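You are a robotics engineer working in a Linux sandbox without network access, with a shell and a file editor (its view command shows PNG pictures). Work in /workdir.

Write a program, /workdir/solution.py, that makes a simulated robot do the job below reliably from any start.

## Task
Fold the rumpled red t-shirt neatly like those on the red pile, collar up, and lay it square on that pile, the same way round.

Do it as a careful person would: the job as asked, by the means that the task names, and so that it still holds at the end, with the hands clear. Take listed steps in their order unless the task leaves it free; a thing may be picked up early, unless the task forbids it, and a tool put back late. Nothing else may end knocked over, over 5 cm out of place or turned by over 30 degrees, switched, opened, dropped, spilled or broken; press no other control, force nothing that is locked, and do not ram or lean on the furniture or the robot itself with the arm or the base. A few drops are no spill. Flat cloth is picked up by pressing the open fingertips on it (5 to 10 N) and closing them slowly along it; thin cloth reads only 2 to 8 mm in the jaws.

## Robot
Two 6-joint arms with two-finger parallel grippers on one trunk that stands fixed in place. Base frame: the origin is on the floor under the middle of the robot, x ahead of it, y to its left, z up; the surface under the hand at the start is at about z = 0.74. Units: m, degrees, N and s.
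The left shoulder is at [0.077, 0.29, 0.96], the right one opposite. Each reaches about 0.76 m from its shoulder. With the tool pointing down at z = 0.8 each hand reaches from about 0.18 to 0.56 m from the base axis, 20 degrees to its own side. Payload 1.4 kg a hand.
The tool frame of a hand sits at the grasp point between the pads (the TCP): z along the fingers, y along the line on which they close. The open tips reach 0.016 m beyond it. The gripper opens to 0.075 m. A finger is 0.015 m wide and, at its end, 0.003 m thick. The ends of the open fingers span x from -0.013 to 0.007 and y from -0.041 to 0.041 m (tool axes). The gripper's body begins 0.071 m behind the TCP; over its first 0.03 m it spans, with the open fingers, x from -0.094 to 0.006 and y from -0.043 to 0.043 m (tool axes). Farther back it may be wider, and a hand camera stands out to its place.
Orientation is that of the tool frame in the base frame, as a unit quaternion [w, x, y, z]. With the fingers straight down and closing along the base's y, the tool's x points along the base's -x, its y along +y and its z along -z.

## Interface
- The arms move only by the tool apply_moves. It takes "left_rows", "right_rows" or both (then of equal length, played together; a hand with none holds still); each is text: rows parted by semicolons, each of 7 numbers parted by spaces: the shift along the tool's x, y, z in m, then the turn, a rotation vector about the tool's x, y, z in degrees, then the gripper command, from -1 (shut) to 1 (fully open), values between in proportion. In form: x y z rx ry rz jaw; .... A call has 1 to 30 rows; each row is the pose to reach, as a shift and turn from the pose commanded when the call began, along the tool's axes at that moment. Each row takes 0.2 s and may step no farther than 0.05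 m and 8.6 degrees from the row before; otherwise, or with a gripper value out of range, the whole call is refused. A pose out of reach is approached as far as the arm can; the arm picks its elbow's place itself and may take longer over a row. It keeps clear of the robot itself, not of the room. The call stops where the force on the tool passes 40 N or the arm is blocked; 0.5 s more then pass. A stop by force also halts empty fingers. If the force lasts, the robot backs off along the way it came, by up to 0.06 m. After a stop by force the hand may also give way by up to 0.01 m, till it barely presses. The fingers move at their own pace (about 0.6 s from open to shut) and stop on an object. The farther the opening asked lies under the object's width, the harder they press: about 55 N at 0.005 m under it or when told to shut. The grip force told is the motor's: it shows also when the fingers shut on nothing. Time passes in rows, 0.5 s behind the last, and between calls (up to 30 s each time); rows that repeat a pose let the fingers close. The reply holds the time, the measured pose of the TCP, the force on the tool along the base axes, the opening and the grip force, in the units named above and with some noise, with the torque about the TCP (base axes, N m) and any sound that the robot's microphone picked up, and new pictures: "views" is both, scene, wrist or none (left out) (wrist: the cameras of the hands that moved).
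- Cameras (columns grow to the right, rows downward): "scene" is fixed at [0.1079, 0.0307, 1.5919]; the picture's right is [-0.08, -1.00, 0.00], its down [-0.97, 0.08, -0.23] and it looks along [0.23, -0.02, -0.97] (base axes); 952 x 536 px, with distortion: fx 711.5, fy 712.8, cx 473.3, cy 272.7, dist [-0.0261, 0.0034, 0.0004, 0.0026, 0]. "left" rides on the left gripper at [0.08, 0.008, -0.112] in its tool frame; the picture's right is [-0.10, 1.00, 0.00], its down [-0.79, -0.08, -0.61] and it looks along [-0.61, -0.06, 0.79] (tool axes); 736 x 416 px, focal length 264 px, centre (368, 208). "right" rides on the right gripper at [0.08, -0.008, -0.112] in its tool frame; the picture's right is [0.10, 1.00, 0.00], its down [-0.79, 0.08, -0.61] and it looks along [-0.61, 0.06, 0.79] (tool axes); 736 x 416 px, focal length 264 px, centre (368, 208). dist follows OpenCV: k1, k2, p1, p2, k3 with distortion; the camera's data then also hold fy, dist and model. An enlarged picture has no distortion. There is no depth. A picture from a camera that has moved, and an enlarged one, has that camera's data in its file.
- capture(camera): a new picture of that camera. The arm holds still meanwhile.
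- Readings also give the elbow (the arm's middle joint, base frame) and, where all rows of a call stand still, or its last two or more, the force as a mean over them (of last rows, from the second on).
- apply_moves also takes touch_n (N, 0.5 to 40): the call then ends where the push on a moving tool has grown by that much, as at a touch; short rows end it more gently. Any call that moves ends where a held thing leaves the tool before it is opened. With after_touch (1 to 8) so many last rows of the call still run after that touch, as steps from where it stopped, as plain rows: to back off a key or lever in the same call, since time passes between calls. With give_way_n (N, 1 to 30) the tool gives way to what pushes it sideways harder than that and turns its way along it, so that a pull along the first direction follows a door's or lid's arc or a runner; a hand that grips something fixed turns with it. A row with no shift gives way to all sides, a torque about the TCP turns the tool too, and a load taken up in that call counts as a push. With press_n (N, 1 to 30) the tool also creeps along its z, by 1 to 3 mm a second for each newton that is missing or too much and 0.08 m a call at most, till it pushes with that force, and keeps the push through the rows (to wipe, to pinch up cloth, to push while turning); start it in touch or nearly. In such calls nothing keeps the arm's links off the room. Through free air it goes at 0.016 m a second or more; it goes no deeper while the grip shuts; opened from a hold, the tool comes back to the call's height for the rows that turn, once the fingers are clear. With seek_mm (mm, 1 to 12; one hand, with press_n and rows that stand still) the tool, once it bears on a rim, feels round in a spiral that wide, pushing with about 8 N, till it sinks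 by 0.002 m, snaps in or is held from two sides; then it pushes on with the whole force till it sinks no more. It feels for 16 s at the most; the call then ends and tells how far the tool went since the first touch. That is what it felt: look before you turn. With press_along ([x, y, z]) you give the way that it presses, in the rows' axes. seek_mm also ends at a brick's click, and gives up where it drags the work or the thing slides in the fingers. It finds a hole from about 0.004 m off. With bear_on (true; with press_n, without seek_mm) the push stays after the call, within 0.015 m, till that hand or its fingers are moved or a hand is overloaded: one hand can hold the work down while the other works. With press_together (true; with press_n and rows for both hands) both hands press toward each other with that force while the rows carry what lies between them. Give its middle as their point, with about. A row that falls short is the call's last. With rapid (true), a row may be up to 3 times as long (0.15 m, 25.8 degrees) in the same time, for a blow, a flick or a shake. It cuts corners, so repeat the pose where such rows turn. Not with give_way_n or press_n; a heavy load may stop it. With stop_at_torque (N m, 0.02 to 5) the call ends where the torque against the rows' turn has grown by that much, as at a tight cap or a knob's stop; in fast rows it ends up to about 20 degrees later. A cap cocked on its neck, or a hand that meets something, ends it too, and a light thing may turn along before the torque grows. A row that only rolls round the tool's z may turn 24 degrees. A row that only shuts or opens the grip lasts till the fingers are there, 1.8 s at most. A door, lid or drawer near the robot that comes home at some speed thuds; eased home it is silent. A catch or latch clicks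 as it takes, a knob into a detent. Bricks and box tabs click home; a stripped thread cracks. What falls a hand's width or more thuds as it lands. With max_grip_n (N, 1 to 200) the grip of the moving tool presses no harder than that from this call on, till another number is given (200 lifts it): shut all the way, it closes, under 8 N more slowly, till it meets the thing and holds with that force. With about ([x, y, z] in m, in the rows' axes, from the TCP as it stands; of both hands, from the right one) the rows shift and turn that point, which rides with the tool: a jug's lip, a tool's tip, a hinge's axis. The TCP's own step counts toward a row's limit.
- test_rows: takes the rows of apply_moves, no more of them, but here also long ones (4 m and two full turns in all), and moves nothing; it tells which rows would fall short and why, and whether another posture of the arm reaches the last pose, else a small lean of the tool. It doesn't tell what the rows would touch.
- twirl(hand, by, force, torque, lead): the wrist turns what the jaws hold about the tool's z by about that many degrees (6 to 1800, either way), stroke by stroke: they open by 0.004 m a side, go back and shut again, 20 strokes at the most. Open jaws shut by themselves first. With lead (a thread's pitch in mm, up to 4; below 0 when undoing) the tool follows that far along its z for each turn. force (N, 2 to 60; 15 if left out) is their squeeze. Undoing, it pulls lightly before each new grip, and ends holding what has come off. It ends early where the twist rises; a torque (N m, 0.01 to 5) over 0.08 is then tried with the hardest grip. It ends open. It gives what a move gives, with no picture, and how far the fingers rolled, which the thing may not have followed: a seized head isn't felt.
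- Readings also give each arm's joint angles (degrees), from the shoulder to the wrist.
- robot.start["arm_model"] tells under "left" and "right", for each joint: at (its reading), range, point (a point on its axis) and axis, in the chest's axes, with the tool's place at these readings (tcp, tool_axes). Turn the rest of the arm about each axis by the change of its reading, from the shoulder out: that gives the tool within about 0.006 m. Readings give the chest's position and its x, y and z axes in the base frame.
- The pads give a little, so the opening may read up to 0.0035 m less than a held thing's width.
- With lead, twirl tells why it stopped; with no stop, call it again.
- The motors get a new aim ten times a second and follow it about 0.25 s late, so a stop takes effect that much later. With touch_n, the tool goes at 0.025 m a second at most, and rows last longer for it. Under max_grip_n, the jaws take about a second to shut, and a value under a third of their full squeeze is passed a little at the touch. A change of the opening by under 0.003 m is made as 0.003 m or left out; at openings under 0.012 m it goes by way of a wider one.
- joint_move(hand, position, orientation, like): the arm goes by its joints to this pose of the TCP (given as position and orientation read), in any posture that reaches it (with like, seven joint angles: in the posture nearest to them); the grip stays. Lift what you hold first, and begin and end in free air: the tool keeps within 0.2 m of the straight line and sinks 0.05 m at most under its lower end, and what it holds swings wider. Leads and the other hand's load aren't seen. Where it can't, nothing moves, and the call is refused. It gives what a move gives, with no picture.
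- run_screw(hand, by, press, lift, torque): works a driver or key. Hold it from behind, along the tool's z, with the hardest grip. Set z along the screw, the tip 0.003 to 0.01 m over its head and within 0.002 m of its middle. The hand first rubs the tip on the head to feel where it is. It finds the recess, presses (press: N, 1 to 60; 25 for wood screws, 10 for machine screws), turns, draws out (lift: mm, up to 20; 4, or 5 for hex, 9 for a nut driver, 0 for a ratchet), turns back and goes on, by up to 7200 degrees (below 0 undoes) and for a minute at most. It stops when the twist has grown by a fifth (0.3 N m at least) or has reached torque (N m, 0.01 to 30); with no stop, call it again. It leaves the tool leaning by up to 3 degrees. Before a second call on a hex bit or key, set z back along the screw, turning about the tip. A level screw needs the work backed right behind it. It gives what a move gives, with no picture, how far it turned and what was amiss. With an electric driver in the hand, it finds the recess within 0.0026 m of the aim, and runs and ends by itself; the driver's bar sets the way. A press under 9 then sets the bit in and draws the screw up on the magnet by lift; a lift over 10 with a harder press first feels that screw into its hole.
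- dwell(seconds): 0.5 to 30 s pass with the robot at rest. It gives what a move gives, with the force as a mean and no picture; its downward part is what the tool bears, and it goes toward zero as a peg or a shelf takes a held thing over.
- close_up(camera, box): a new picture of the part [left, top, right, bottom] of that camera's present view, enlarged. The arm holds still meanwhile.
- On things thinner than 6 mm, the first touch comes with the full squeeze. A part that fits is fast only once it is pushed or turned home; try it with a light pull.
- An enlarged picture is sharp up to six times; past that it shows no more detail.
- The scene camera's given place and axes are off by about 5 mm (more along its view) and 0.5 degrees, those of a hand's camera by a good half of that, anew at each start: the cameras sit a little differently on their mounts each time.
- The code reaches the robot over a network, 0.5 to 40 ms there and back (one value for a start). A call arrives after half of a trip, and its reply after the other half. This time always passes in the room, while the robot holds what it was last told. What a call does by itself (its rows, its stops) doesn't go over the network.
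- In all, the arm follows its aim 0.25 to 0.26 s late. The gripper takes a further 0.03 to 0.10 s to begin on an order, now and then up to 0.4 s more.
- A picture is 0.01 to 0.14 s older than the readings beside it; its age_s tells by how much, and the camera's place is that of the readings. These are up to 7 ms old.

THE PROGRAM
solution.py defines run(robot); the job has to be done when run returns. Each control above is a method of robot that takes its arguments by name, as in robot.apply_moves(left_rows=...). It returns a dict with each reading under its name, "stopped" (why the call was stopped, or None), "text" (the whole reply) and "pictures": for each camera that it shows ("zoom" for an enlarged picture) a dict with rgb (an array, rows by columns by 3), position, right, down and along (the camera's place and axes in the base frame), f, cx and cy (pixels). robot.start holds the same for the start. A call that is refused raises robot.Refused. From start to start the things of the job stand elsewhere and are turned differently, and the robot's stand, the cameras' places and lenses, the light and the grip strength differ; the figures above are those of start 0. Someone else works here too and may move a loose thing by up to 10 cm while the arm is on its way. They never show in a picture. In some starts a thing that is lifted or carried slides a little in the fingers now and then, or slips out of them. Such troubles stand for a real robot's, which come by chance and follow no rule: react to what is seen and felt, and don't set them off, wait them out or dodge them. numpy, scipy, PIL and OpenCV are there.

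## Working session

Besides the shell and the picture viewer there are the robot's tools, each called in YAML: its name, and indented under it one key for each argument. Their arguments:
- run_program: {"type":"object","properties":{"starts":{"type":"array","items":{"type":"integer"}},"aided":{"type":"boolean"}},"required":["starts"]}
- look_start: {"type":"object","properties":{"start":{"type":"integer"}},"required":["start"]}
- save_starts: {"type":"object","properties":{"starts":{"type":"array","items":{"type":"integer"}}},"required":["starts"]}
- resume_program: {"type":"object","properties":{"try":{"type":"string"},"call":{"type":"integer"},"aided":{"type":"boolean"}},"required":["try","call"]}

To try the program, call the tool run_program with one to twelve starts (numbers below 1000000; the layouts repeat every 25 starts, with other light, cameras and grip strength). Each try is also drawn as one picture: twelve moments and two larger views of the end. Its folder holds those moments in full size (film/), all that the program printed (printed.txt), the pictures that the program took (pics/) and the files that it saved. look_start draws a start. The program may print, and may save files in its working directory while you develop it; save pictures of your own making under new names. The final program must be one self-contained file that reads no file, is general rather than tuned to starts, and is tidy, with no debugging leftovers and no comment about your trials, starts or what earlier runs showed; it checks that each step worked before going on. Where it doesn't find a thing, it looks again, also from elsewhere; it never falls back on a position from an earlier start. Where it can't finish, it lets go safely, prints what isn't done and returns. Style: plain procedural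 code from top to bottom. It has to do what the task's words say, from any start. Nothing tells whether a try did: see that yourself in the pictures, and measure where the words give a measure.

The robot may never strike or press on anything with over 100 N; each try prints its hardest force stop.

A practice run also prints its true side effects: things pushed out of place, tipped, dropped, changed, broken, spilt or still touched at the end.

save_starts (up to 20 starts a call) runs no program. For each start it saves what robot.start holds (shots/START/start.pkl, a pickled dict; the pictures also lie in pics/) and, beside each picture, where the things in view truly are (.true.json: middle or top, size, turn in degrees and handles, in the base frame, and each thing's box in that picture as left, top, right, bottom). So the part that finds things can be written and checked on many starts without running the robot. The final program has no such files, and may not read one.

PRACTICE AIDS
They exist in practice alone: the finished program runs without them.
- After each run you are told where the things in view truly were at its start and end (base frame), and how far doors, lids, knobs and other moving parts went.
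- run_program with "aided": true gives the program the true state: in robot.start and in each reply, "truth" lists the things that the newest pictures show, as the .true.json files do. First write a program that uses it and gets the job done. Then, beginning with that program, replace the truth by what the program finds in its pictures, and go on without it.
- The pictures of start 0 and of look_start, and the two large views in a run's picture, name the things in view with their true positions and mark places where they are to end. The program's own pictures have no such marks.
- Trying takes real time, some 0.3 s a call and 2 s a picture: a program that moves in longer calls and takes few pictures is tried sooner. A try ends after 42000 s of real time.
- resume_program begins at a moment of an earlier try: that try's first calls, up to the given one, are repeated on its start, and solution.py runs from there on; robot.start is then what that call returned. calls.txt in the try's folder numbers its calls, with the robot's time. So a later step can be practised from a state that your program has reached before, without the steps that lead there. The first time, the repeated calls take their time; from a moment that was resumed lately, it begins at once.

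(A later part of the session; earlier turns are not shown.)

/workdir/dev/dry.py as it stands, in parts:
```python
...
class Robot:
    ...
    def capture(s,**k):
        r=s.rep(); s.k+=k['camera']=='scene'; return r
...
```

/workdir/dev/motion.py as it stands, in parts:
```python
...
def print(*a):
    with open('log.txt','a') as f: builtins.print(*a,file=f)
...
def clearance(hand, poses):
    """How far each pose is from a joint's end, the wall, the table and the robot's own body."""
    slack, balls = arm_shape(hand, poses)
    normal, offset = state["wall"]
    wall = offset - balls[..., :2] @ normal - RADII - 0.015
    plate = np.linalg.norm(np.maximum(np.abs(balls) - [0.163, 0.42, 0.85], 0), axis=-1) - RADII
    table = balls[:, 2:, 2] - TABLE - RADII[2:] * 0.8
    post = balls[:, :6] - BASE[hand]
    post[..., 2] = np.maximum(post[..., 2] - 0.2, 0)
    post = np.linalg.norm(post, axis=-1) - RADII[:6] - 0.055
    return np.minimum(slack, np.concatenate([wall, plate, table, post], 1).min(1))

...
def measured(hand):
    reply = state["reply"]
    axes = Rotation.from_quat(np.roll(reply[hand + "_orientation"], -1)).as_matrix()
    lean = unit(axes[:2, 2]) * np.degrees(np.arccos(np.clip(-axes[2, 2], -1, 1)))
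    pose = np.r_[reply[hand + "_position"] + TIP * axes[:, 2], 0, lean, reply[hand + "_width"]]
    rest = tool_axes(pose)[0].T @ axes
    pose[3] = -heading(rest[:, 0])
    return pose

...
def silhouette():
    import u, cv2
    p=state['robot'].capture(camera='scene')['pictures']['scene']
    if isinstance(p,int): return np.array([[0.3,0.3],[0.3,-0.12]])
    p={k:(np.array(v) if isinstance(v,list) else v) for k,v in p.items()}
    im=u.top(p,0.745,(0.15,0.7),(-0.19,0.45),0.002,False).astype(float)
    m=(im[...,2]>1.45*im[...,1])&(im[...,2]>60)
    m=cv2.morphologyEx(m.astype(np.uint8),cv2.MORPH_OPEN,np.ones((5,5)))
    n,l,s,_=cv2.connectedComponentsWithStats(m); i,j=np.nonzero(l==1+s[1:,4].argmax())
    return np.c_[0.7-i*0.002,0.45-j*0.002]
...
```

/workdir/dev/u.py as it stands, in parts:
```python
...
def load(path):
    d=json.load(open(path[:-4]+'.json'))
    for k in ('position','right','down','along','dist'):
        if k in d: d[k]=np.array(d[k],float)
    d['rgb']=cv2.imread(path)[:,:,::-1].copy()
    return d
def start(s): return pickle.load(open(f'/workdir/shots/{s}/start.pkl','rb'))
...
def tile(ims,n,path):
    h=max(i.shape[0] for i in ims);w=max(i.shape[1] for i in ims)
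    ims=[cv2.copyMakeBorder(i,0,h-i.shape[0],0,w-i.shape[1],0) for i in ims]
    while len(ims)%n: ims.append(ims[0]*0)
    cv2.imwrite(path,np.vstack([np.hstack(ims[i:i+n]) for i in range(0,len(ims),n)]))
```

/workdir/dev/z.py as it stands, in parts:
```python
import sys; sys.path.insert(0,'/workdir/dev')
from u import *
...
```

View /workdir/pics/a.png

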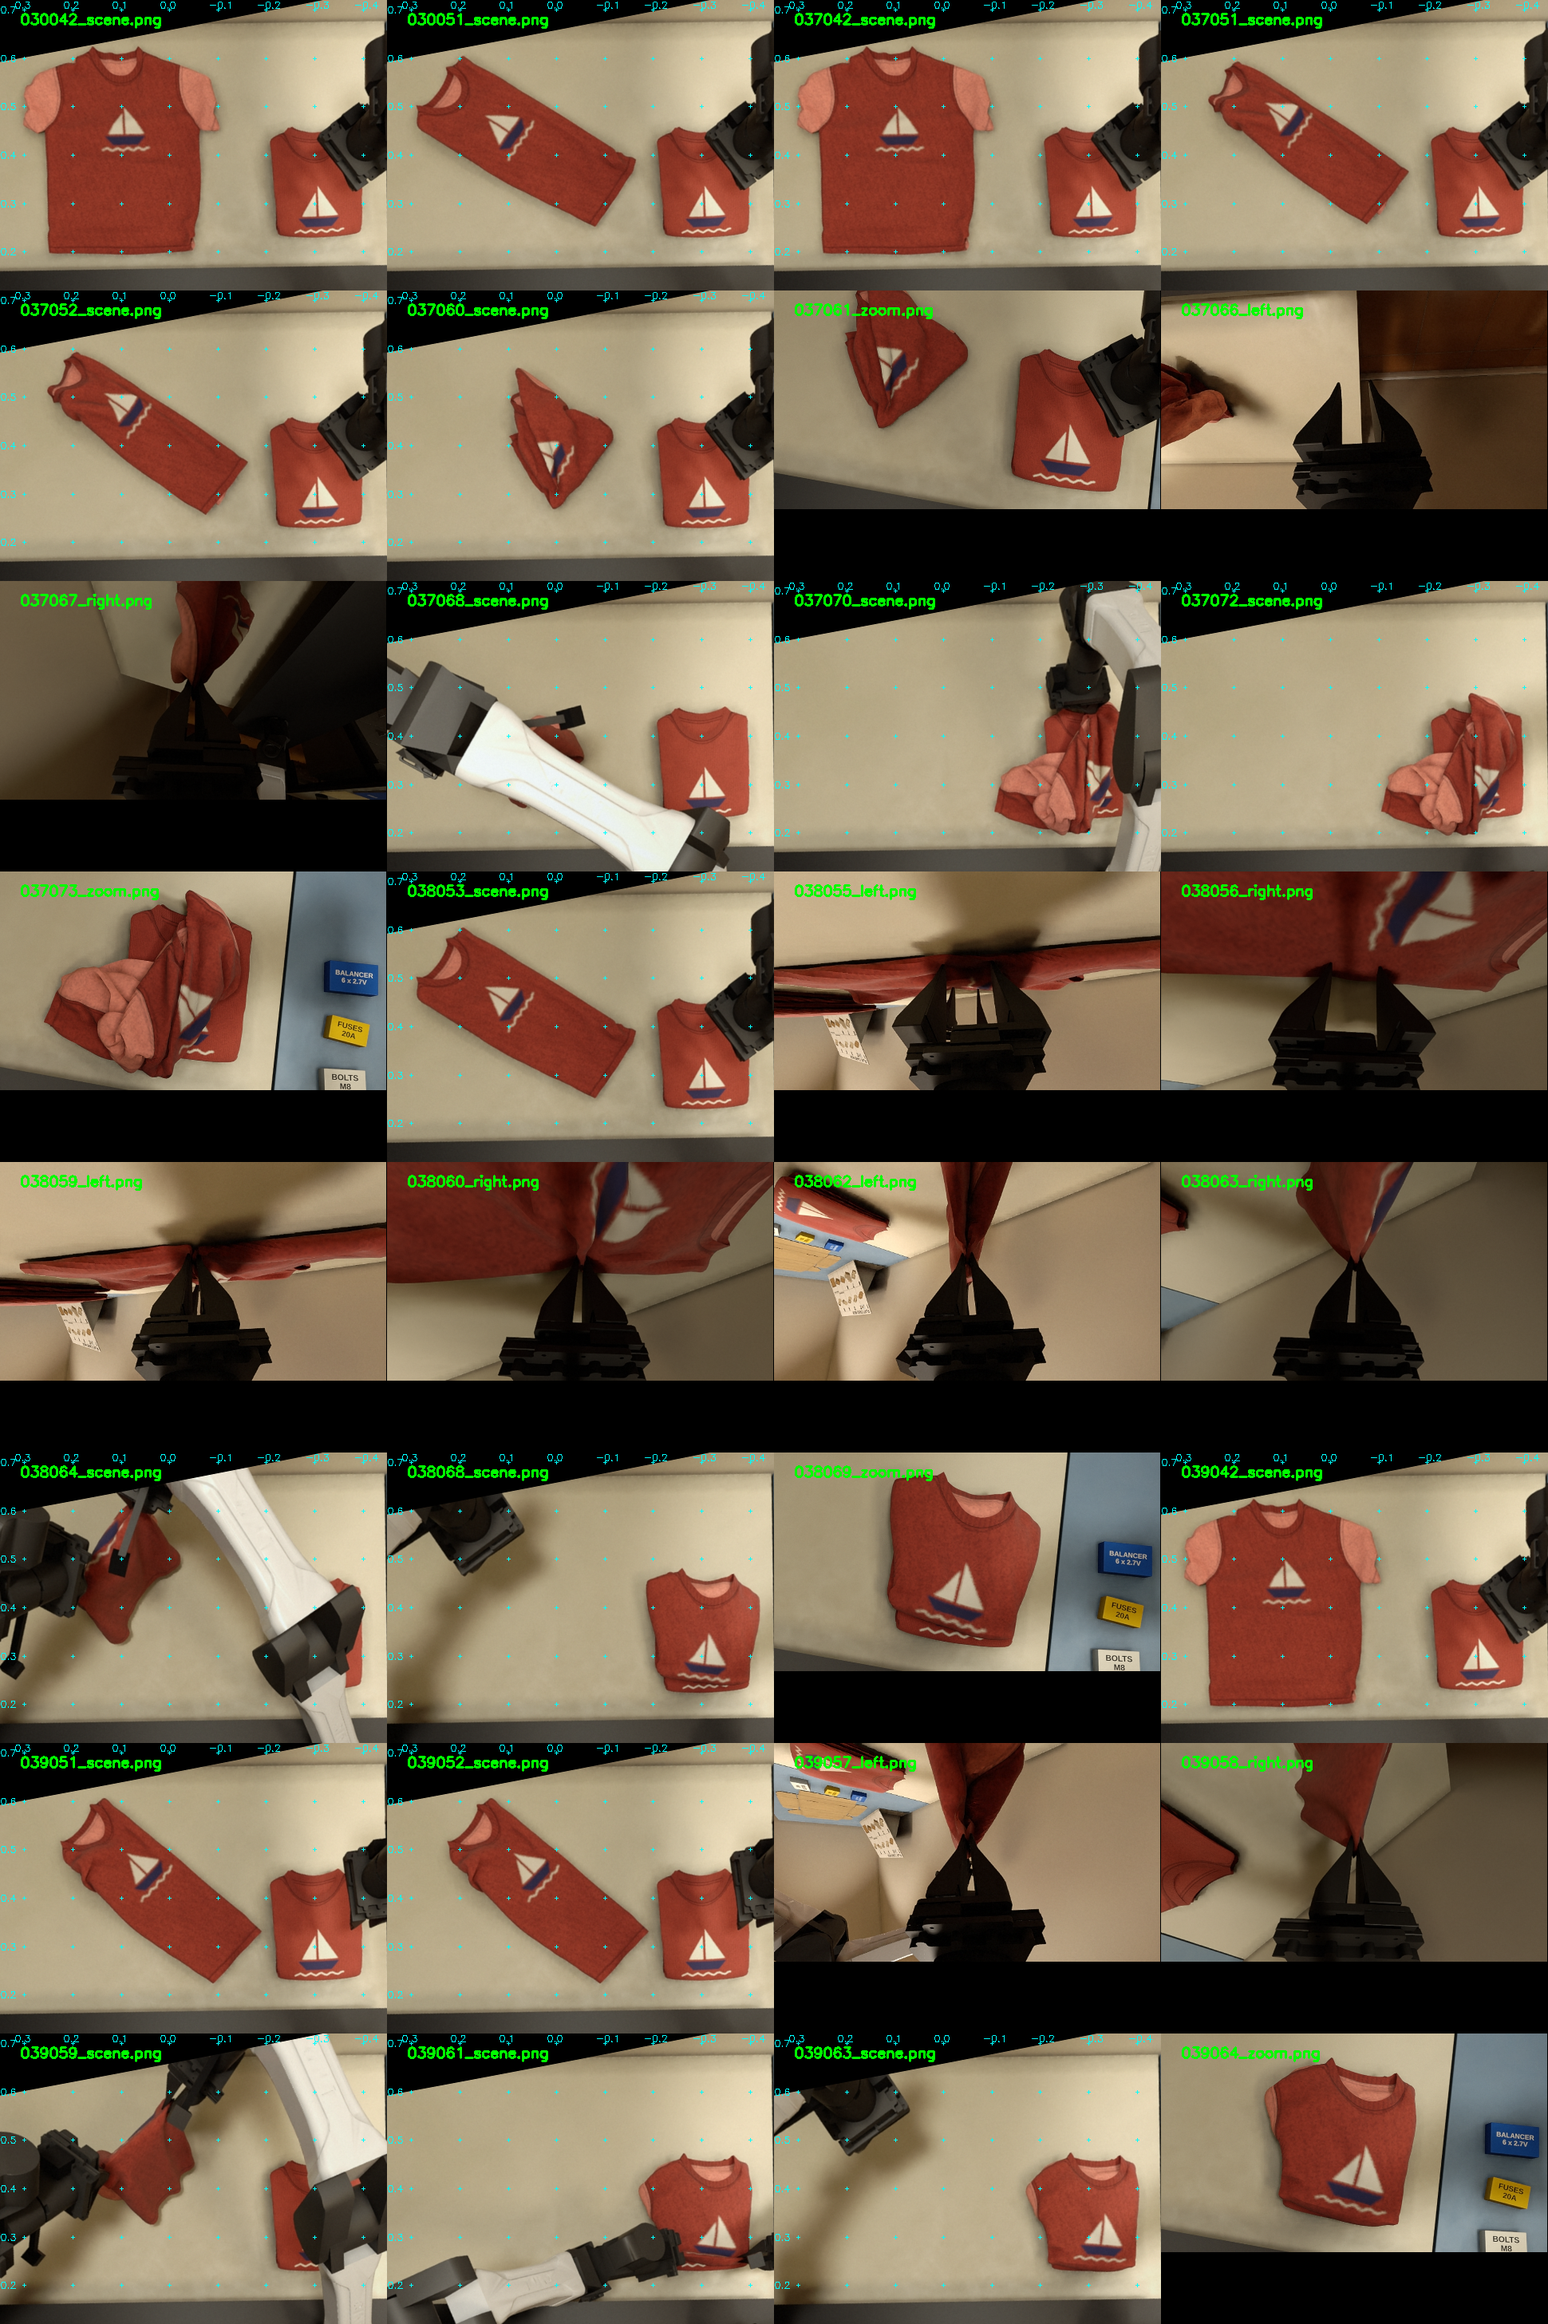

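```bash
cd /workdir; mkdir -p src; cat > src/a_head.py <<'E'
"""Folds the rumpled t-shirt like those on the pile and lays it on that pile.

The shirt is opened and smoothed by hanging it from both hands and drawing it onto the table: by its
cuffs, then by its hem. Hung from one fold line and laid down to and fro, it becomes a strip with
both sides turned under. Lifted across its middle, the strip doubles, and so it is laid on the pile.
Every step is chosen from a fresh look at the shirt, so a step that fails is made good.
"""
import cv2
import numpy as np
from scipy import ndimage
from scipy.spatial import cKDTree
from scipy.spatial.transform import Rotation

# The robot. A pose is: fingertip x, y, z, yaw, lean toward x, lean toward y, opening.
HANDS = ("left", "right")
SIDE = {"left": 1, "right": -1}
BASE = {"left": np.array([0.06, 0.3, 0.96]), "right": np.array([0.06, -0.3, 0.96])}
JOINT_LOW = np.array([-148, -88, 20, -88, 2, -118])
JOINT_HIGH = np.array([173, 118, 175, 88, 178, 118])
RADII = np.array([0.015, 0.035, 0.06, 0.025, 0.04, 0.04, 0.05, 0.045, 0.055, 0.065, 0.05])
TIP = 0.017
EMPTY_JAWS = 0.0012
GRIPPER_IN_VIEW = np.array([(295, 165), (441, 165), (565, 310), (565, 416), (171, 416), (171, 310)])
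TURNS = np.arange(-45, 46, 15.0)
LEANS = np.array([(x, y) for x in range(-80, 81, 10) for y in range(-80, 81, 10) if np.hypot(x, y) < 87], float)

# The table and the shirts. Places on a shirt are reckoned from the hull of its printed boat.
TABLE = 0.74
TABLE_SIZE = np.array([0.55, 0.9])
PILE_HEIGHT = 0.042
FOLDED_SIZE = np.array([0.229, 0.189])
HULL_TO_MIDDLE = 0.075
PRINT_AREA = 0.0036

# Charts are views from straight above, in which each cell holds what is seen there.
CELL = 0.002
GRID = np.stack(np.meshgrid(np.arange(0.1, 0.95, CELL), np.arange(-0.8, 0.8, CELL), indexing="ij"), -1)
UNSEEN, OTHER, BLUE, PALE, RED = range(5)

state = {}


# ---------------------------------------------------------------- plane geometry

def unit(v):
    v = np.asarray(v, float)
    return v / (length(v)[..., None] + 1e-12)


def length(v):
    return np.sqrt(np.einsum("...i,...i", v, v))


def way(angle):
    return np.stack([np.cos(np.radians(angle)), np.sin(np.radians(angle))], -1)


def heading(v):
    return np.degrees(np.arctan2(v[..., 1], v[..., 0]))


def wrap(angle, period=360):
    return (angle + period / 2) % period - period / 2


def into(frame, points):
    """Points as (ahead, to the left) in a frame, which is (x, y, heading)."""
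    return (points - frame[:2]) @ way([frame[2], frame[2] + 90]).T


def out_of(frame, points):
    return frame[:2] + np.asarray(points) @ way([frame[2], frame[2] + 90])


def inside(frame, size, points):
    """How far the points lie inside the rectangle of that size around the frame."""
    margins = size / 2 - np.abs(into(frame, points))
    return np.minimum(margins[..., 0], margins[..., 1])


def bearing(hand, point):
    return heading(point[..., :2] - BASE[hand][:2])

E
cat > src/d_see.py <<'E'

# ---------------------------------------------------------------- pictures

def disc(radius):
    return cv2.getStructuringElement(cv2.MORPH_ELLIPSE, (2 * radius + 1, 2 * radius + 1))


def grown(mask, radius):
    return cv2.dilate(mask.astype(np.uint8), disc(radius)) > 0


def shrunk(mask, radius):
    return cv2.erode(mask.astype(np.uint8), disc(radius), borderValue=0) > 0


def patches(mask, least_area):
    """The connected parts of a chart's mask with their holes filled, the largest first."""
    borders = cv2.findContours(mask.astype(np.uint8), cv2.RETR_EXTERNAL, cv2.CHAIN_APPROX_SIMPLE)[0]
    borders = sorted((b for b in borders if cv2.contourArea(b) * CELL**2 > least_area), key=cv2.contourArea)
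    return [cv2.fillPoly(np.zeros(mask.shape, np.uint8), [b], 1) > 0 for b in borders[::-1]]


def area(mask):
    return np.count_nonzero(mask) * CELL**2


def value_at(chart, points):
    cells = np.clip(np.rint((points - GRID[0, 0]) / CELL).astype(int), 0, np.array(chart.shape) - 1)
    return chart[cells[..., 0], cells[..., 1]]


def camera_axes(picture):
    return np.array([picture["right"], picture["down"], picture["along"]])


def project(picture, points):
    """The column, row and depth at which points appear in a picture."""
    x, y, depth = np.moveaxis(((points - picture["position"]) @ camera_axes(picture).T).astype(np.float32), -1, 0)
    x, y = (np.clip(v / np.maximum(depth, 1e-4), -2, 2) for v in (x, y))
    k1, k2, p1, p2, k3 = picture.get("dist", np.zeros(5))
    r = x * x + y * y
    gain = 1 + r * (k1 + r * (k2 + r * k3))
    x, y = x * gain + 2 * p1 * x * y + p2 * (r + 2 * x * x), y * gain + p1 * (r + 2 * y * y) + 2 * p2 * x * y
    return picture["f"] * x + picture["cx"], picture.get("fy", picture["f"]) * y + picture["cy"], depth


def from_above(picture, image, height):
    """An image of the picture's size, charted as if all in it lay at that height over the table."""
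    columns, rows, _ = project(picture, np.dstack([GRID, np.full(GRID.shape[:2], TABLE + height)]))
    return cv2.remap(image, columns.astype(np.float32), rows.astype(np.float32), cv2.INTER_NEAREST)


def sort_colours(picture, camera):
    """What each pixel shows. The shirt's front is red; its back and its sleeves are pale."""
    red, green, blue = np.moveaxis(np.log(cv2.GaussianBlur(picture["rgb"].astype(np.float32), (0, 0), 1) + 4), -1, 0)
    redness = red - green - 0.55 * (green - blue)
    kinds = np.full(red.shape, OTHER, np.uint8)
    cloth = redness > 0.2
    if cloth.any():
        kinds[cloth] = PALE
        kinds[cloth & (cv2.blur(redness, (3, 3)) > 0.72 * np.percentile(redness[cloth], 70))] = RED
    kinds[(blue - green > 0.12) & (blue - red > -0.15)] = BLUE
    for hand in HANDS:
        if hand == camera:
            cv2.fillPoly(kinds, [GRIPPER_IN_VIEW], UNSEEN)
            continue
        for column, row, depth, radius in zip(*project(picture, arm_shape(hand, measured(hand))[1][0]), RADII):
            if depth > 0.08:
                cv2.circle(kinds, (int(column), int(row)), int(picture["f"] * (radius + 0.012) / depth), UNSEEN, -1)
    return kinds


def take_picture(camera):
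    picture = dict(state["robot"].capture(camera=camera)["pictures"][camera])
    picture["kinds"] = sort_colours(picture, camera)
    return picture


def chart_of(picture, height=0.006):
    return from_above(picture, picture["kinds"], height)


def find_print(chart, garment):
    """The frame of the boat on a garment, at its hull and headed for the collar, and how much of it shows."""
    hulls = patches(garment & (chart == BLUE), 0.0003)
    if not hulls:
        return None, 0
    hull = GRID[hulls[0]]
    white = GRID[garment & (chart == OTHER)] - hull.mean(0)
    white = white[length(white) < 0.09]
    if len(white) < 150:
        return None, 0
    up = np.linalg.eigh(np.cov(hull.T))[1][:, 0]
    up *= np.sign(up @ white.mean(0))
    return np.r_[hull.mean(0), heading(up)], (len(hull) + len(white)) * CELL**2 / PRINT_AREA

E
cat > src/b_arm.py <<'E'

# ---------------------------------------------------------------- the arms' postures

def tool_axes(poses):
    angles = np.radians(np.atleast_2d(poses)[:, 3:6])
    zero = np.zeros(len(angles))
    lean = Rotation.from_rotvec(np.c_[angles[:, 2], -angles[:, 1], zero])
    yaw = Rotation.from_rotvec(np.c_[zero, zero, angles[:, 0]])
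    return lean.as_matrix() @ yaw.as_matrix() * [-1, 1, -1]


def measured(hand):
    reply = state["reply"]
    axes = Rotation.from_quat(np.roll(reply[hand + "_orientation"], -1)).as_matrix()
    lean = unit(axes[:2, 2]) * np.degrees(np.arccos(np.clip(-axes[2, 2], -1, 1)))
    pose = np.r_[reply[hand + "_position"] + TIP * axes[:, 2], 0, lean, reply[hand + "_width"]]
    yaw = -heading((tool_axes(pose)[0].T @ axes)[:, 0])
    pose[3] = bearing(hand, pose) + wrap(yaw - bearing(hand, pose))
    return pose


def arm_shape(hand, poses):
    """The room left in the joints, as a length, and the centres of balls that cover hand and arm."""
    poses = np.atleast_2d(poses)
    axes, tip, up = tool_axes(poses), poses[:, :3], np.array([0, 0, 1.0])
    wrist = tip - axes @ [0.044, 0, 0.1665 + TIP]
    out = unit((wrist - BASE[hand]) * [1, 1, 0])
    across = np.cross(up, out)
    pitch = np.arctan2((axes[:, :, 2] * out).sum(1), axes[:, 2, 2]) % (2 * np.pi)
    link = out * np.sin(pitch)[:, None] + up * np.cos(pitch)[:, None]
    motor = np.cross(link, across)
    shoulder, knuckle = BASE[hand] + 0.02 * out, wrist - 0.0738 * link
    span = length(knuckle - shoulder)
    bend = np.arccos(np.clip((span**2 - 0.264**2 - 0.2522**2) / (2 * 0.264 * 0.2522), -1, 1))
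    swing = np.arctan2(((knuckle - shoulder) * out).sum(1), knuckle[:, 2] - shoulder[:, 2])
    swing -= np.arctan2(0.2522 * np.sin(bend), 0.264 + 0.2522 * np.cos(bend))
    elbow = shoulder + 0.264 * (out * np.sin(swing)[:, None] + up * np.cos(swing)[:, None])
    roll = np.arctan2(-(axes[:, :, 1] * motor).sum(1), -(axes[:, :, 0] * motor).sum(1))
    joints = np.degrees(np.c_[-SIDE[hand] * np.arctan2(out[:, 1], out[:, 0]), swing, bend + 0.24,
                              pitch - swing - bend - 0.24, np.arccos((axes[:, :, 2] * across).sum(1)), roll])
    slack = np.minimum(np.minimum(joints - JOINT_LOW, JOINT_HIGH - joints).min(1) / 500, 0.512 - span)
    balls = [tip + axes @ p for p in ([0, 0, -0.015], [-0.02, 0, -0.06], [-0.044, 0, -0.105], [0.08, 0, -0.133])]
    balls += [wrist, wrist + 0.062 * motor] + [knuckle + k * (elbow - knuckle) for k in (0, 0.33, 0.66, 1)]
    return slack, np.stack(balls + [(elbow + shoulder) / 2], 1)


def from_wall(points):
    """How far points lie before the wall that stands behind the table."""
    if "table" not in state:
        return np.ones(points.shape[:-1])
    return TABLE_SIZE[0] / 2 - (points[..., :2] - state["table"][:2]) @ way(state["table"][2])


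def clearance(hand, poses):
    """How far each pose is from a joint's end, the wall, the table and the robot's own body."""
    slack, balls = arm_shape(hand, poses)
    wall = from_wall(balls) - RADII - 0.015
    trunk = length(np.maximum(np.abs(balls) - [0.163, 0.42, 0.85], 0)) - RADII
    table = balls[:, 2:, 2] - TABLE - RADII[2:] * 0.8
    post = balls[:, :6] - BASE[hand]
    post[..., 2] = np.maximum(post[..., 2] - 0.2, 0)
    post = length(post) - RADII[:6] - 0.055
    return np.minimum(slack, np.concatenate([wall, trunk, table, post], 1).min(1))


def arms_apart(left, right):
    """The gaps between two arms, given as their balls."""
    return (length(left[..., :, None, :] - right[..., None, :, :]) - RADII - RADII[:, None]).min((-2, -1))


def leaned(hand, poses, room=0.004):
    """The poses, each with the least further lean that makes it reachable."""
    further = np.arange(-60, 96, 5.0)
    tries = np.repeat(poses[:, None], len(further), 1)
    tries[..., 4:6] += further[:, None] * way(bearing(hand, poses))[:, None]
    found = clearance(hand, tries.reshape(-1, 7)).reshape(len(poses), -1)
    return tries[np.arange(len(poses)), np.argmax(np.minimum(found, room) - np.abs(further) * 2e-5, 1)]


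def postures(hand, wish, level):
    """Poses at the wished fingertip place, with their costs and clearances. Level ones set both fingertips down."""
    yaws = wish[3] + TURNS
    leans = np.arange(-35, 41, 5.0)[:, None] * way(yaws)[:, None] if level else np.tile(LEANS, (len(yaws), 1, 1))
    poses = np.tile(wish, (*leans.shape[:2], 1))
    poses[..., 3], poses[..., 4:6] = yaws[:, None], leans
    poses = poses.reshape(-1, 7)
    room = clearance(hand, poses)
    cost = length((poses - wish)[:, 3:6] / [20, 35, 35]) ** 2 + np.maximum(0.015 - room, 0) * 1500
    best = np.argsort(cost)[:60]
    return poses[best], cost[best], room[best]


def stance(wishes, level=False):
    """Reachable poses for one hand or both, as like the wished ones as may be, and their clearance."""
    found = {hand: postures(hand, np.asarray(wish, float), level) for hand, wish in wishes.items()}
    if len(found) == 1:
        return {hand: f[0][0] for hand, f in found.items()}, min(f[2][0] for f in found.values())
    (left, left_cost, left_room), (right, right_cost, right_room) = found["left"], found["right"]
    gap = arms_apart(arm_shape("left", left)[1][:, None], arm_shape("right", right)[1])
    cost = left_cost[:, None] + right_cost + np.maximum(0.015 - gap, 0) * 1500
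    i, j = np.unravel_index(np.argmin(cost), cost.shape)
    return {"left": left[i], "right": right[j]}, min(left_room[i], right_room[j], gap[i, j])

E
cat > /tmp/a.py <<'E'
import sys,time; sys.path.insert(0,'/workdir/dev')
from u import *
for f in ('a_head','b_arm','d_see'): exec(open(f'/workdir/src/{f}.py').read())
PAL=np.array([(0,0,0),(200,200,200),(255,0,0),(150,170,255),(0,0,170)],np.uint8)
ims=[]
for s in [0,3,5,8,9,12,14,17,19,20,22,34,1009,1012,1014,1019]:
    st=start(s); state['reply']=st
    p=dict(st['pictures']['scene']); t=time.time(); p['kinds']=sort_colours(p,'scene'); ch=chart_of(p,PILE_HEIGHT); t=time.time()-t
    T=[x for x in json.load(open(f'/workdir/shots/{s}/pics/000_scene.true.json'))['things'] if x['name'].startswith('folded')]
    for g in patches(ch>=PALE,0.01):
        fr,a=find_print(ch,g)
        if fr is not None and T: print(s,round(t,2),round(area(g),4),fr.round(3),round(a,2),into(fr,np.array(T[0]['centre'][:2])).round(3),T[0]['yaw']+90)
    im=PAL[ch][::-1,::-1][50:,100:-50].copy(); cv2.putText(im,str(s),(5,20),0,0.6,(0,255,0),2); ims.append(cv2.resize(im,None,fx=.75,fy=.75))
tile(ims,4,'/workdir/pics/a.png')
E
python3 /tmp/a.py
```

```text
9 0.03 0.036 [ 5.8200e-01 -3.1000e-02  4.7532e+01] 0.93 [ 0.093 -0.017] 46.0
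19 0.03 0.0374 [ 6.0200e-01 -3.0000e-02  4.7154e+01] 0.79 [ 0.079 -0.002] 46.0
34 0.03 0.0327 [ 6.010e-01 -3.300e-02  4.752e+01] 0.77 [ 0.082 -0.002] 46.0
1014 0.03 0.035 [ 5.9800e-01 -4.1000e-02  4.7055e+01] 0.88 [0.09  0.002] 46.0
```

View /workdir/pics/a.png

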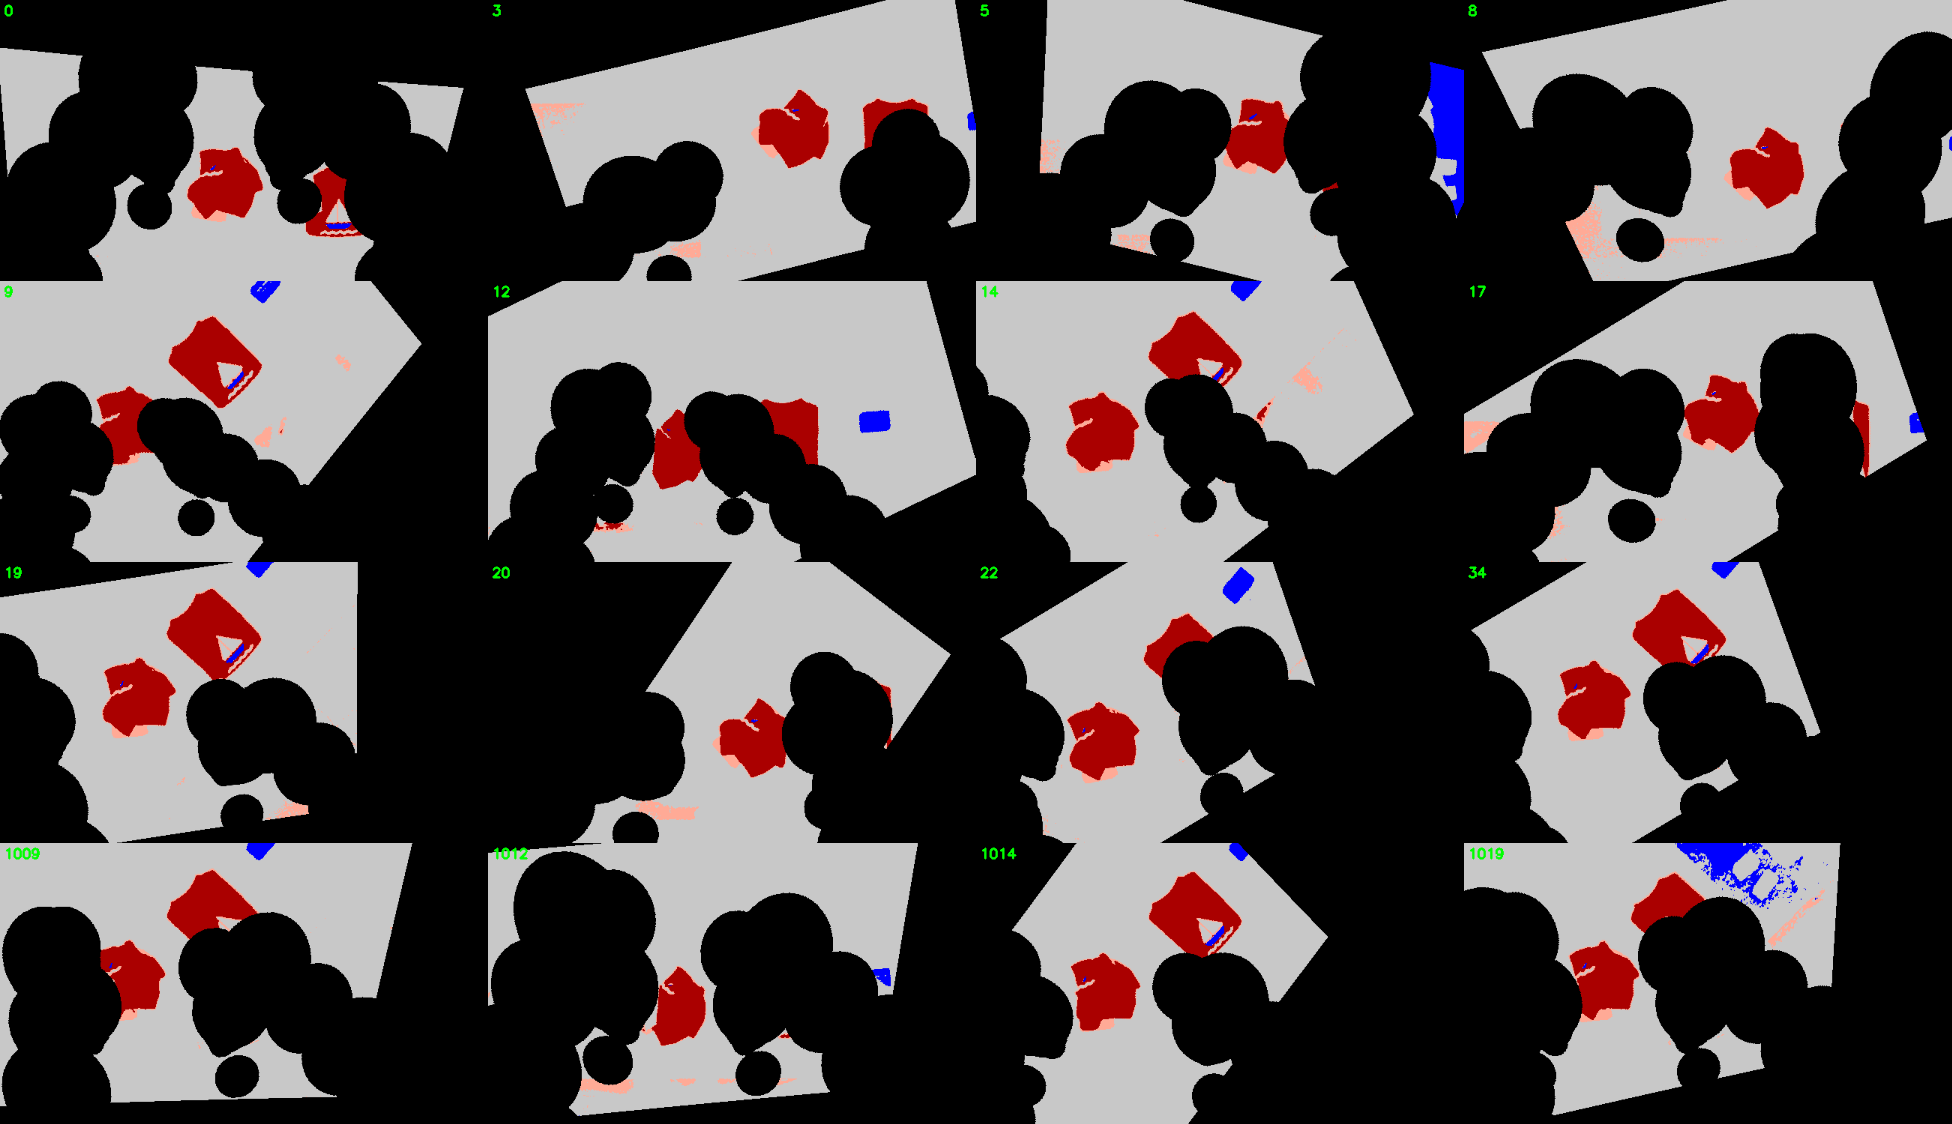

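```bash
cd /workdir; cat > /tmp/a.py <<'E'
import sys,time; sys.path.insert(0,'/workdir/dev')
from u import *
for f in ('a_head','b_arm','d_see'): exec(open(f'/workdir/src/{f}.py').read())
np.set_printoptions(precision=2,suppress=True)
fs=[f'/workdir/shots/{s}/pics/000_scene.png' for s in (0,3,5,8,9,12,14,17,19,20,1012,1019)]+[f'/workdir/shots/{s}/pics/000_right.png' for s in (0,3,5,8,9,12,17,20)]+glob.glob('/workdir/runs/022_*/pics/03?_scene.png')+glob.glob('/workdir/runs/038*/pics/05[56]*.png')
for f in fs:
    p=load(f); L=np.log(cv2.GaussianBlur(p['rgb'].astype(np.float32),(0,0),1)+4); r,g,b=np.moveaxis(L,-1,0)
    u=r-g; v=g-b; R=u-.55*v
    red=shrunk(R>0.5,4); near=grown(red,12); 
    tab=grown(red,50)&~grown(R>0.15,10)&(g>np.percentile(g,45))
    pale=shrunk((R>0.2)&(R<0.72*np.percentile(R[R>.2],70)),3)&grown(red,40)
    floor=(cv2.blur(R,(9,9))>0.17)&~grown(red,70)
    hull=shrunk((v<0.0)&near,2)
    s=f[9:].replace('/pics/','')[:-4].ljust(28)
    for n,m in (('tab',tab),('red',red),('pale',pale),('floor',floor),('hull',hull)):
        s+=f' {n} '+(' '.join(f'{np.median(x[m]):5.2f}' for x in (u,v,R,r)) if m.sum()>20 else ' '*23)
    print(s)
E
python3 /tmp/a.py
```

```text
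shots/0000_scene             tab  0.08  0.20 -0.03  5.18 red  0.92  0.31  0.74  4.99 pale  0.51  0.22  0.39  5.24 floor                         hull  0.17 -0.32  0.35  4.06
shots/3000_scene             tab  0.09  0.19 -0.02  5.39 red  0.89  0.31  0.71  5.07 pale  0.50  0.21  0.39  5.32 floor  0.75  0.94  0.22  3.85 hull  0.28 -0.30  0.43  4.20
shots/5000_scene             tab -0.02  0.10 -0.07  5.00 red  0.92  0.16  0.83  4.60 pale  0.45  0.09  0.40  4.82 floor  0.54  0.56  0.22  3.21 hull  0.06 -0.40  0.33  3.99
shots/8000_scene             tab  0.10  0.19 -0.00  5.11 red  1.00  0.30  0.84  4.80 pale  0.57  0.18  0.47  5.01 floor  0.66  0.76  0.22  3.78 hull  0.24 -0.34  0.43  4.14
shots/9000_scene             tab  0.00  0.18 -0.06  5.56 red  0.78  0.31  0.62  5.50 pale  0.43  0.26  0.29  5.55 floor  0.82  1.06  0.24  4.03 hull  0.19 -0.19  0.30  4.87
shots/12000_scene            tab  0.06  0.13 -0.01  5.40 red  0.78  0.22  0.66  5.13 pale                         floor  0.77  0.87  0.28  3.61 hull                        
shots/14000_scene            tab  0.13  0.19  0.02  5.44 red  0.86  0.30  0.69  5.23 pale  0.54  0.20  0.43  5.41 floor  0.74  0.94  0.22  4.00 hull  0.25 -0.28  0.40  4.53
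shots/17000_scene            tab  0.07  0.16 -0.02  5.46 red  0.94  0.24  0.81  5.07 pale  0.62  0.23  0.49  5.15 floor  0.63  0.74  0.23  3.94 hull  0.37 -0.30  0.54  4.36
shots/19000_scene            tab  0.12  0.22  0.00  5.26 red  0.97  0.33  0.79  5.01 pale  0.56  0.23  0.44  5.24 floor  0.82  0.98  0.27  3.88 hull  0.24 -0.35  0.43  4.15
shots/20000_scene            tab  0.07  0.19 -0.03  5.32 red  0.91  0.33  0.73  5.01 pale  0.51  0.22  0.39  5.29 floor  0.65  0.74  0.24  3.62 hull  0.26 -0.30  0.42  4.13
shots/1012000_scene          tab  0.08  0.22 -0.04  5.17 red  1.01  0.33  0.83  4.78 pale  0.10 -0.37  0.31  4.16 floor  0.68  0.67  0.29  3.41 hull  0.18 -0.36  0.38  4.19
shots/1019000_scene          tab  0.03  0.15 -0.05  5.13 red  0.90  0.21  0.78  4.84 pale  0.50  0.15  0.42  5.09 floor  0.71  0.87  0.22  3.75 hull  0.36 -0.36  0.55  3.98
shots/0000_right             tab  0.07  0.21 -0.04  5.24 red  0.91  0.32  0.71  5.00 pale  0.51  0.23  0.39  5.26 floor  0.36  0.28  0.21  2.86 hull                        
shots/3000_right             tab  0.02  0.17 -0.07  5.20 red  0.83  0.29  0.67  4.85 pale  0.45  0.18  0.35  5.08 floor  0.53  0.40  0.27  2.66 hull  0.12 -0.25  0.26  4.48
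shots/5000_right             tab  0.05  0.12 -0.02  5.39 red  0.76  0.19  0.65  5.17 pale  0.33 -0.21  0.36  4.90 floor  0.55  0.65  0.20  3.64 hull  0.13 -0.33  0.32  4.58
shots/8000_right             tab  0.13  0.20  0.02  5.26 red  0.96  0.30  0.79  5.00 pale  0.59  0.18  0.48  4.98 floor  0.38  0.33  0.20  2.92 hull  0.22 -0.32  0.40  4.34
shots/9000_right             tab  0.10  0.20 -0.02  5.54 red  0.85  0.36  0.66  5.17 pale  0.44  0.23  0.32  5.48 floor  0.42  0.35  0.22  2.61 hull                        
shots/12000_right            tab  0.12  0.21  0.01  5.32 red  0.96  0.30  0.80  4.97 pale  0.15 -0.28  0.30  4.50 floor  0.81  0.85  0.33  3.62 hull  0.19 -0.28  0.35  4.42
shots/17000_right            tab  0.06  0.18 -0.05  5.26 red  0.83  0.27  0.67  4.95 pale  0.11 -0.27  0.27  4.43 floor                         hull  0.13 -0.29  0.30  4.29
shots/20000_right            tab  0.09  0.22 -0.04  5.22 red  0.91  0.34  0.72  4.96 pale  0.52  0.23  0.39  5.11 floor  0.62  0.78  0.19  3.65 hull  0.16 -0.29  0.32  4.28
runs/022_start125036_scene   tab  0.06  0.12 -0.01  5.21 red  0.89  0.23  0.76  4.97 pale  0.47  0.15  0.38  5.31 floor  0.66  0.79  0.21  3.73 hull  0.17 -0.41  0.41  4.23
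runs/022_start175036_scene   tab  0.13  0.17  0.04  5.29 red  0.99  0.27  0.84  5.03 pale  0.54  0.19  0.44  5.38 floor  0.80  1.01  0.22  4.06 hull  0.21 -0.38  0.44  4.23
runs/022_start150035_scene   tab  0.05  0.14 -0.04  5.26 red  0.87  0.24  0.74  5.06 pale  0.45  0.17  0.36  5.38 floor                         hull  0.12 -0.40  0.36  4.20
runs/022_start100038_scene   tab  0.07  0.20 -0.03  5.19 red  0.95  0.33  0.76  4.94 pale  0.50  0.22  0.37  5.29 floor  0.74  0.94  0.22  3.84 hull  0.17 -0.35  0.37  4.15
runs/038_start100056_right   tab  0.15  0.31 -0.04  4.71 red  1.02  0.35  0.82  4.55 pale  0.62  0.28  0.48  4.46 floor  0.43  0.23  0.31  2.64 hull  0.25 -0.34  0.44  3.53
runs/038_start100055_left    tab  0.13  0.24  0.01  5.13 red  1.08  0.34  0.85  4.58 pale  0.60  0.21  0.48  5.07 floor  0.38  0.30  0.21  2.94 hull  0.37 -0.23  0.49  3.46
```

```bash
cd /workdir; cat > /tmp/a.py <<'E'
import sys,time; sys.path.insert(0,'/workdir/dev')
from u import *
ims=[]
for f,w in (('runs/038_start100/pics/055_left',.05),('runs/038_start100/pics/056_right',.05),('runs/022_start100/pics/002_left',0),('runs/022_start100/pics/003_right',0),('shots/3/pics/000_left',0.075),('shots/9/pics/000_right',0.075)):
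    im=cv2.imread(f'/workdir/{f}.png')
    half=np.array([(24,160),(62,225),(115,295),(150,320),(150,416)])+w*np.array([(900,0),(1500,0),(2200,0),(1900,0),(1900,0)])
    P=(np.vstack([half,half[::-1]*[-1,1]])+[368,0]).astype(int)
    cv2.polylines(im,[P],True,(0,255,0)); ims.append(im)
tile(ims,2,'/workdir/pics/a.png')
E
python3 /tmp/a.py; cat runs/038_start100/pics/055_left.json; echo; cut -c1-250 runs/038_start100/log.txt | head; tail -5 runs/038_start100/calls.txt | cut -c1-200; grep -h -o "\['.*" runs/*/log.txt | cut -c1-260 | sed 's/[0-9]\+/N/g' | sort | uniq -c | sort -rn | head -20
```

```text
{"position": [0.2561, 0.175, 0.7975], "right": [0.5876, 0.8063, 0.0678], "down": [0.1229, -0.1718, 0.9774], "along": [0.7998, -0.566, -0.2001], "f": 263.6, "cx": 368.0, "cy": 208.0, "age_s": 0.119}
left (array([[  0.36571262,   0.10002259,   0.744     , -31.        ,
         32.57235743, -19.57144685,   0.05      ]]), array([0.03955251]))
right (array([[ 4.82287376e-01,  2.99774109e-02,  7.44000000e-01,
        -3.10000000e+01,  7.87965169e+00,  6.15719817e+00,
         5.00000000e-02]]), array([0.02192642]))
  !! arms -0.003
[53] t=81.9 lr | [0.375 0.093 0.752] [-32.  35. -21.] e=[ 9. -7.  9.] F=[-5.3, 2.9, 15.4] w=0.0502 | [0.484 0.031 0.751] [-31.   8.   7.] e=[2. 2. 8.] F=[9.1, 3.0, 6.9] w=0.0509  
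  !! arms -0.003
[106] t=83.2 lr | [0.372 0.09  0.753] [-33.  35. -23.] e=[  8. -11.   9.] F=[0.3, -2.7, 2.8] w=0.0065 | [0.487 0.041 0.751] [-34.   9.   9.] e=[ 6. 10.  7.] F=[7.4, 3.1, 3.2] w=0.0051  
  !! arms -0.004
48 85.2 s capture
49 90.8 s apply_moves
50 93.9 s apply_moves
51 93.9 s capture
52 94.0 s close_up
      8 ['stops so far: N, the hardest at N N']
      4 ['stops so far: N, the hardest at N N', 'stopped in row N (left hand): the force on the tool passed its limit at N N (the readings are from after the stop); the commanded pose is now the measured one']
      3 ['left hand out of reach, approached as far as the arm can: row N (row N: the arm would meet the other arm; short by N.N m and N.N degrees)']
      2 ['right hand out of reach, approached as far as the arm can: row N (row N: joint N at its end (N is at the shoulder); short by N.N m and N.N degrees)']
      1 ['the left forearm leant on something, up to N N', 'stops so far: N, the hardest at N N', 'stopped in row N (left hand): the force on the tool passed its limit at N N (the readings are from after the stop); the commanded pose is now the measured one']
      1 ['the left forearm leant on something, up to N N', 'hardest press of base, trunk or arm so far: N N', 'stops so far: N', 'stopped in row N (left hand): the arm was blocked (forearm on something outside); the commanded pose is now the measured one']
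      1 ['stops so far: N, the hardest at N N', 'stopped in row N (right hand): the force on the tool passed its limit at N N (the readings are from after the stop) (hand on the other arm); the commanded pose is now the measured one']
      1 ['left hand out of reach, approached as far as the arm can: row N (row N: joint N at its end (N is at the shoulder); short by N.N m and N.N degrees)']
      1 ['hardest press of base, trunk or arm so far: N N', 'stops so far: N']
```

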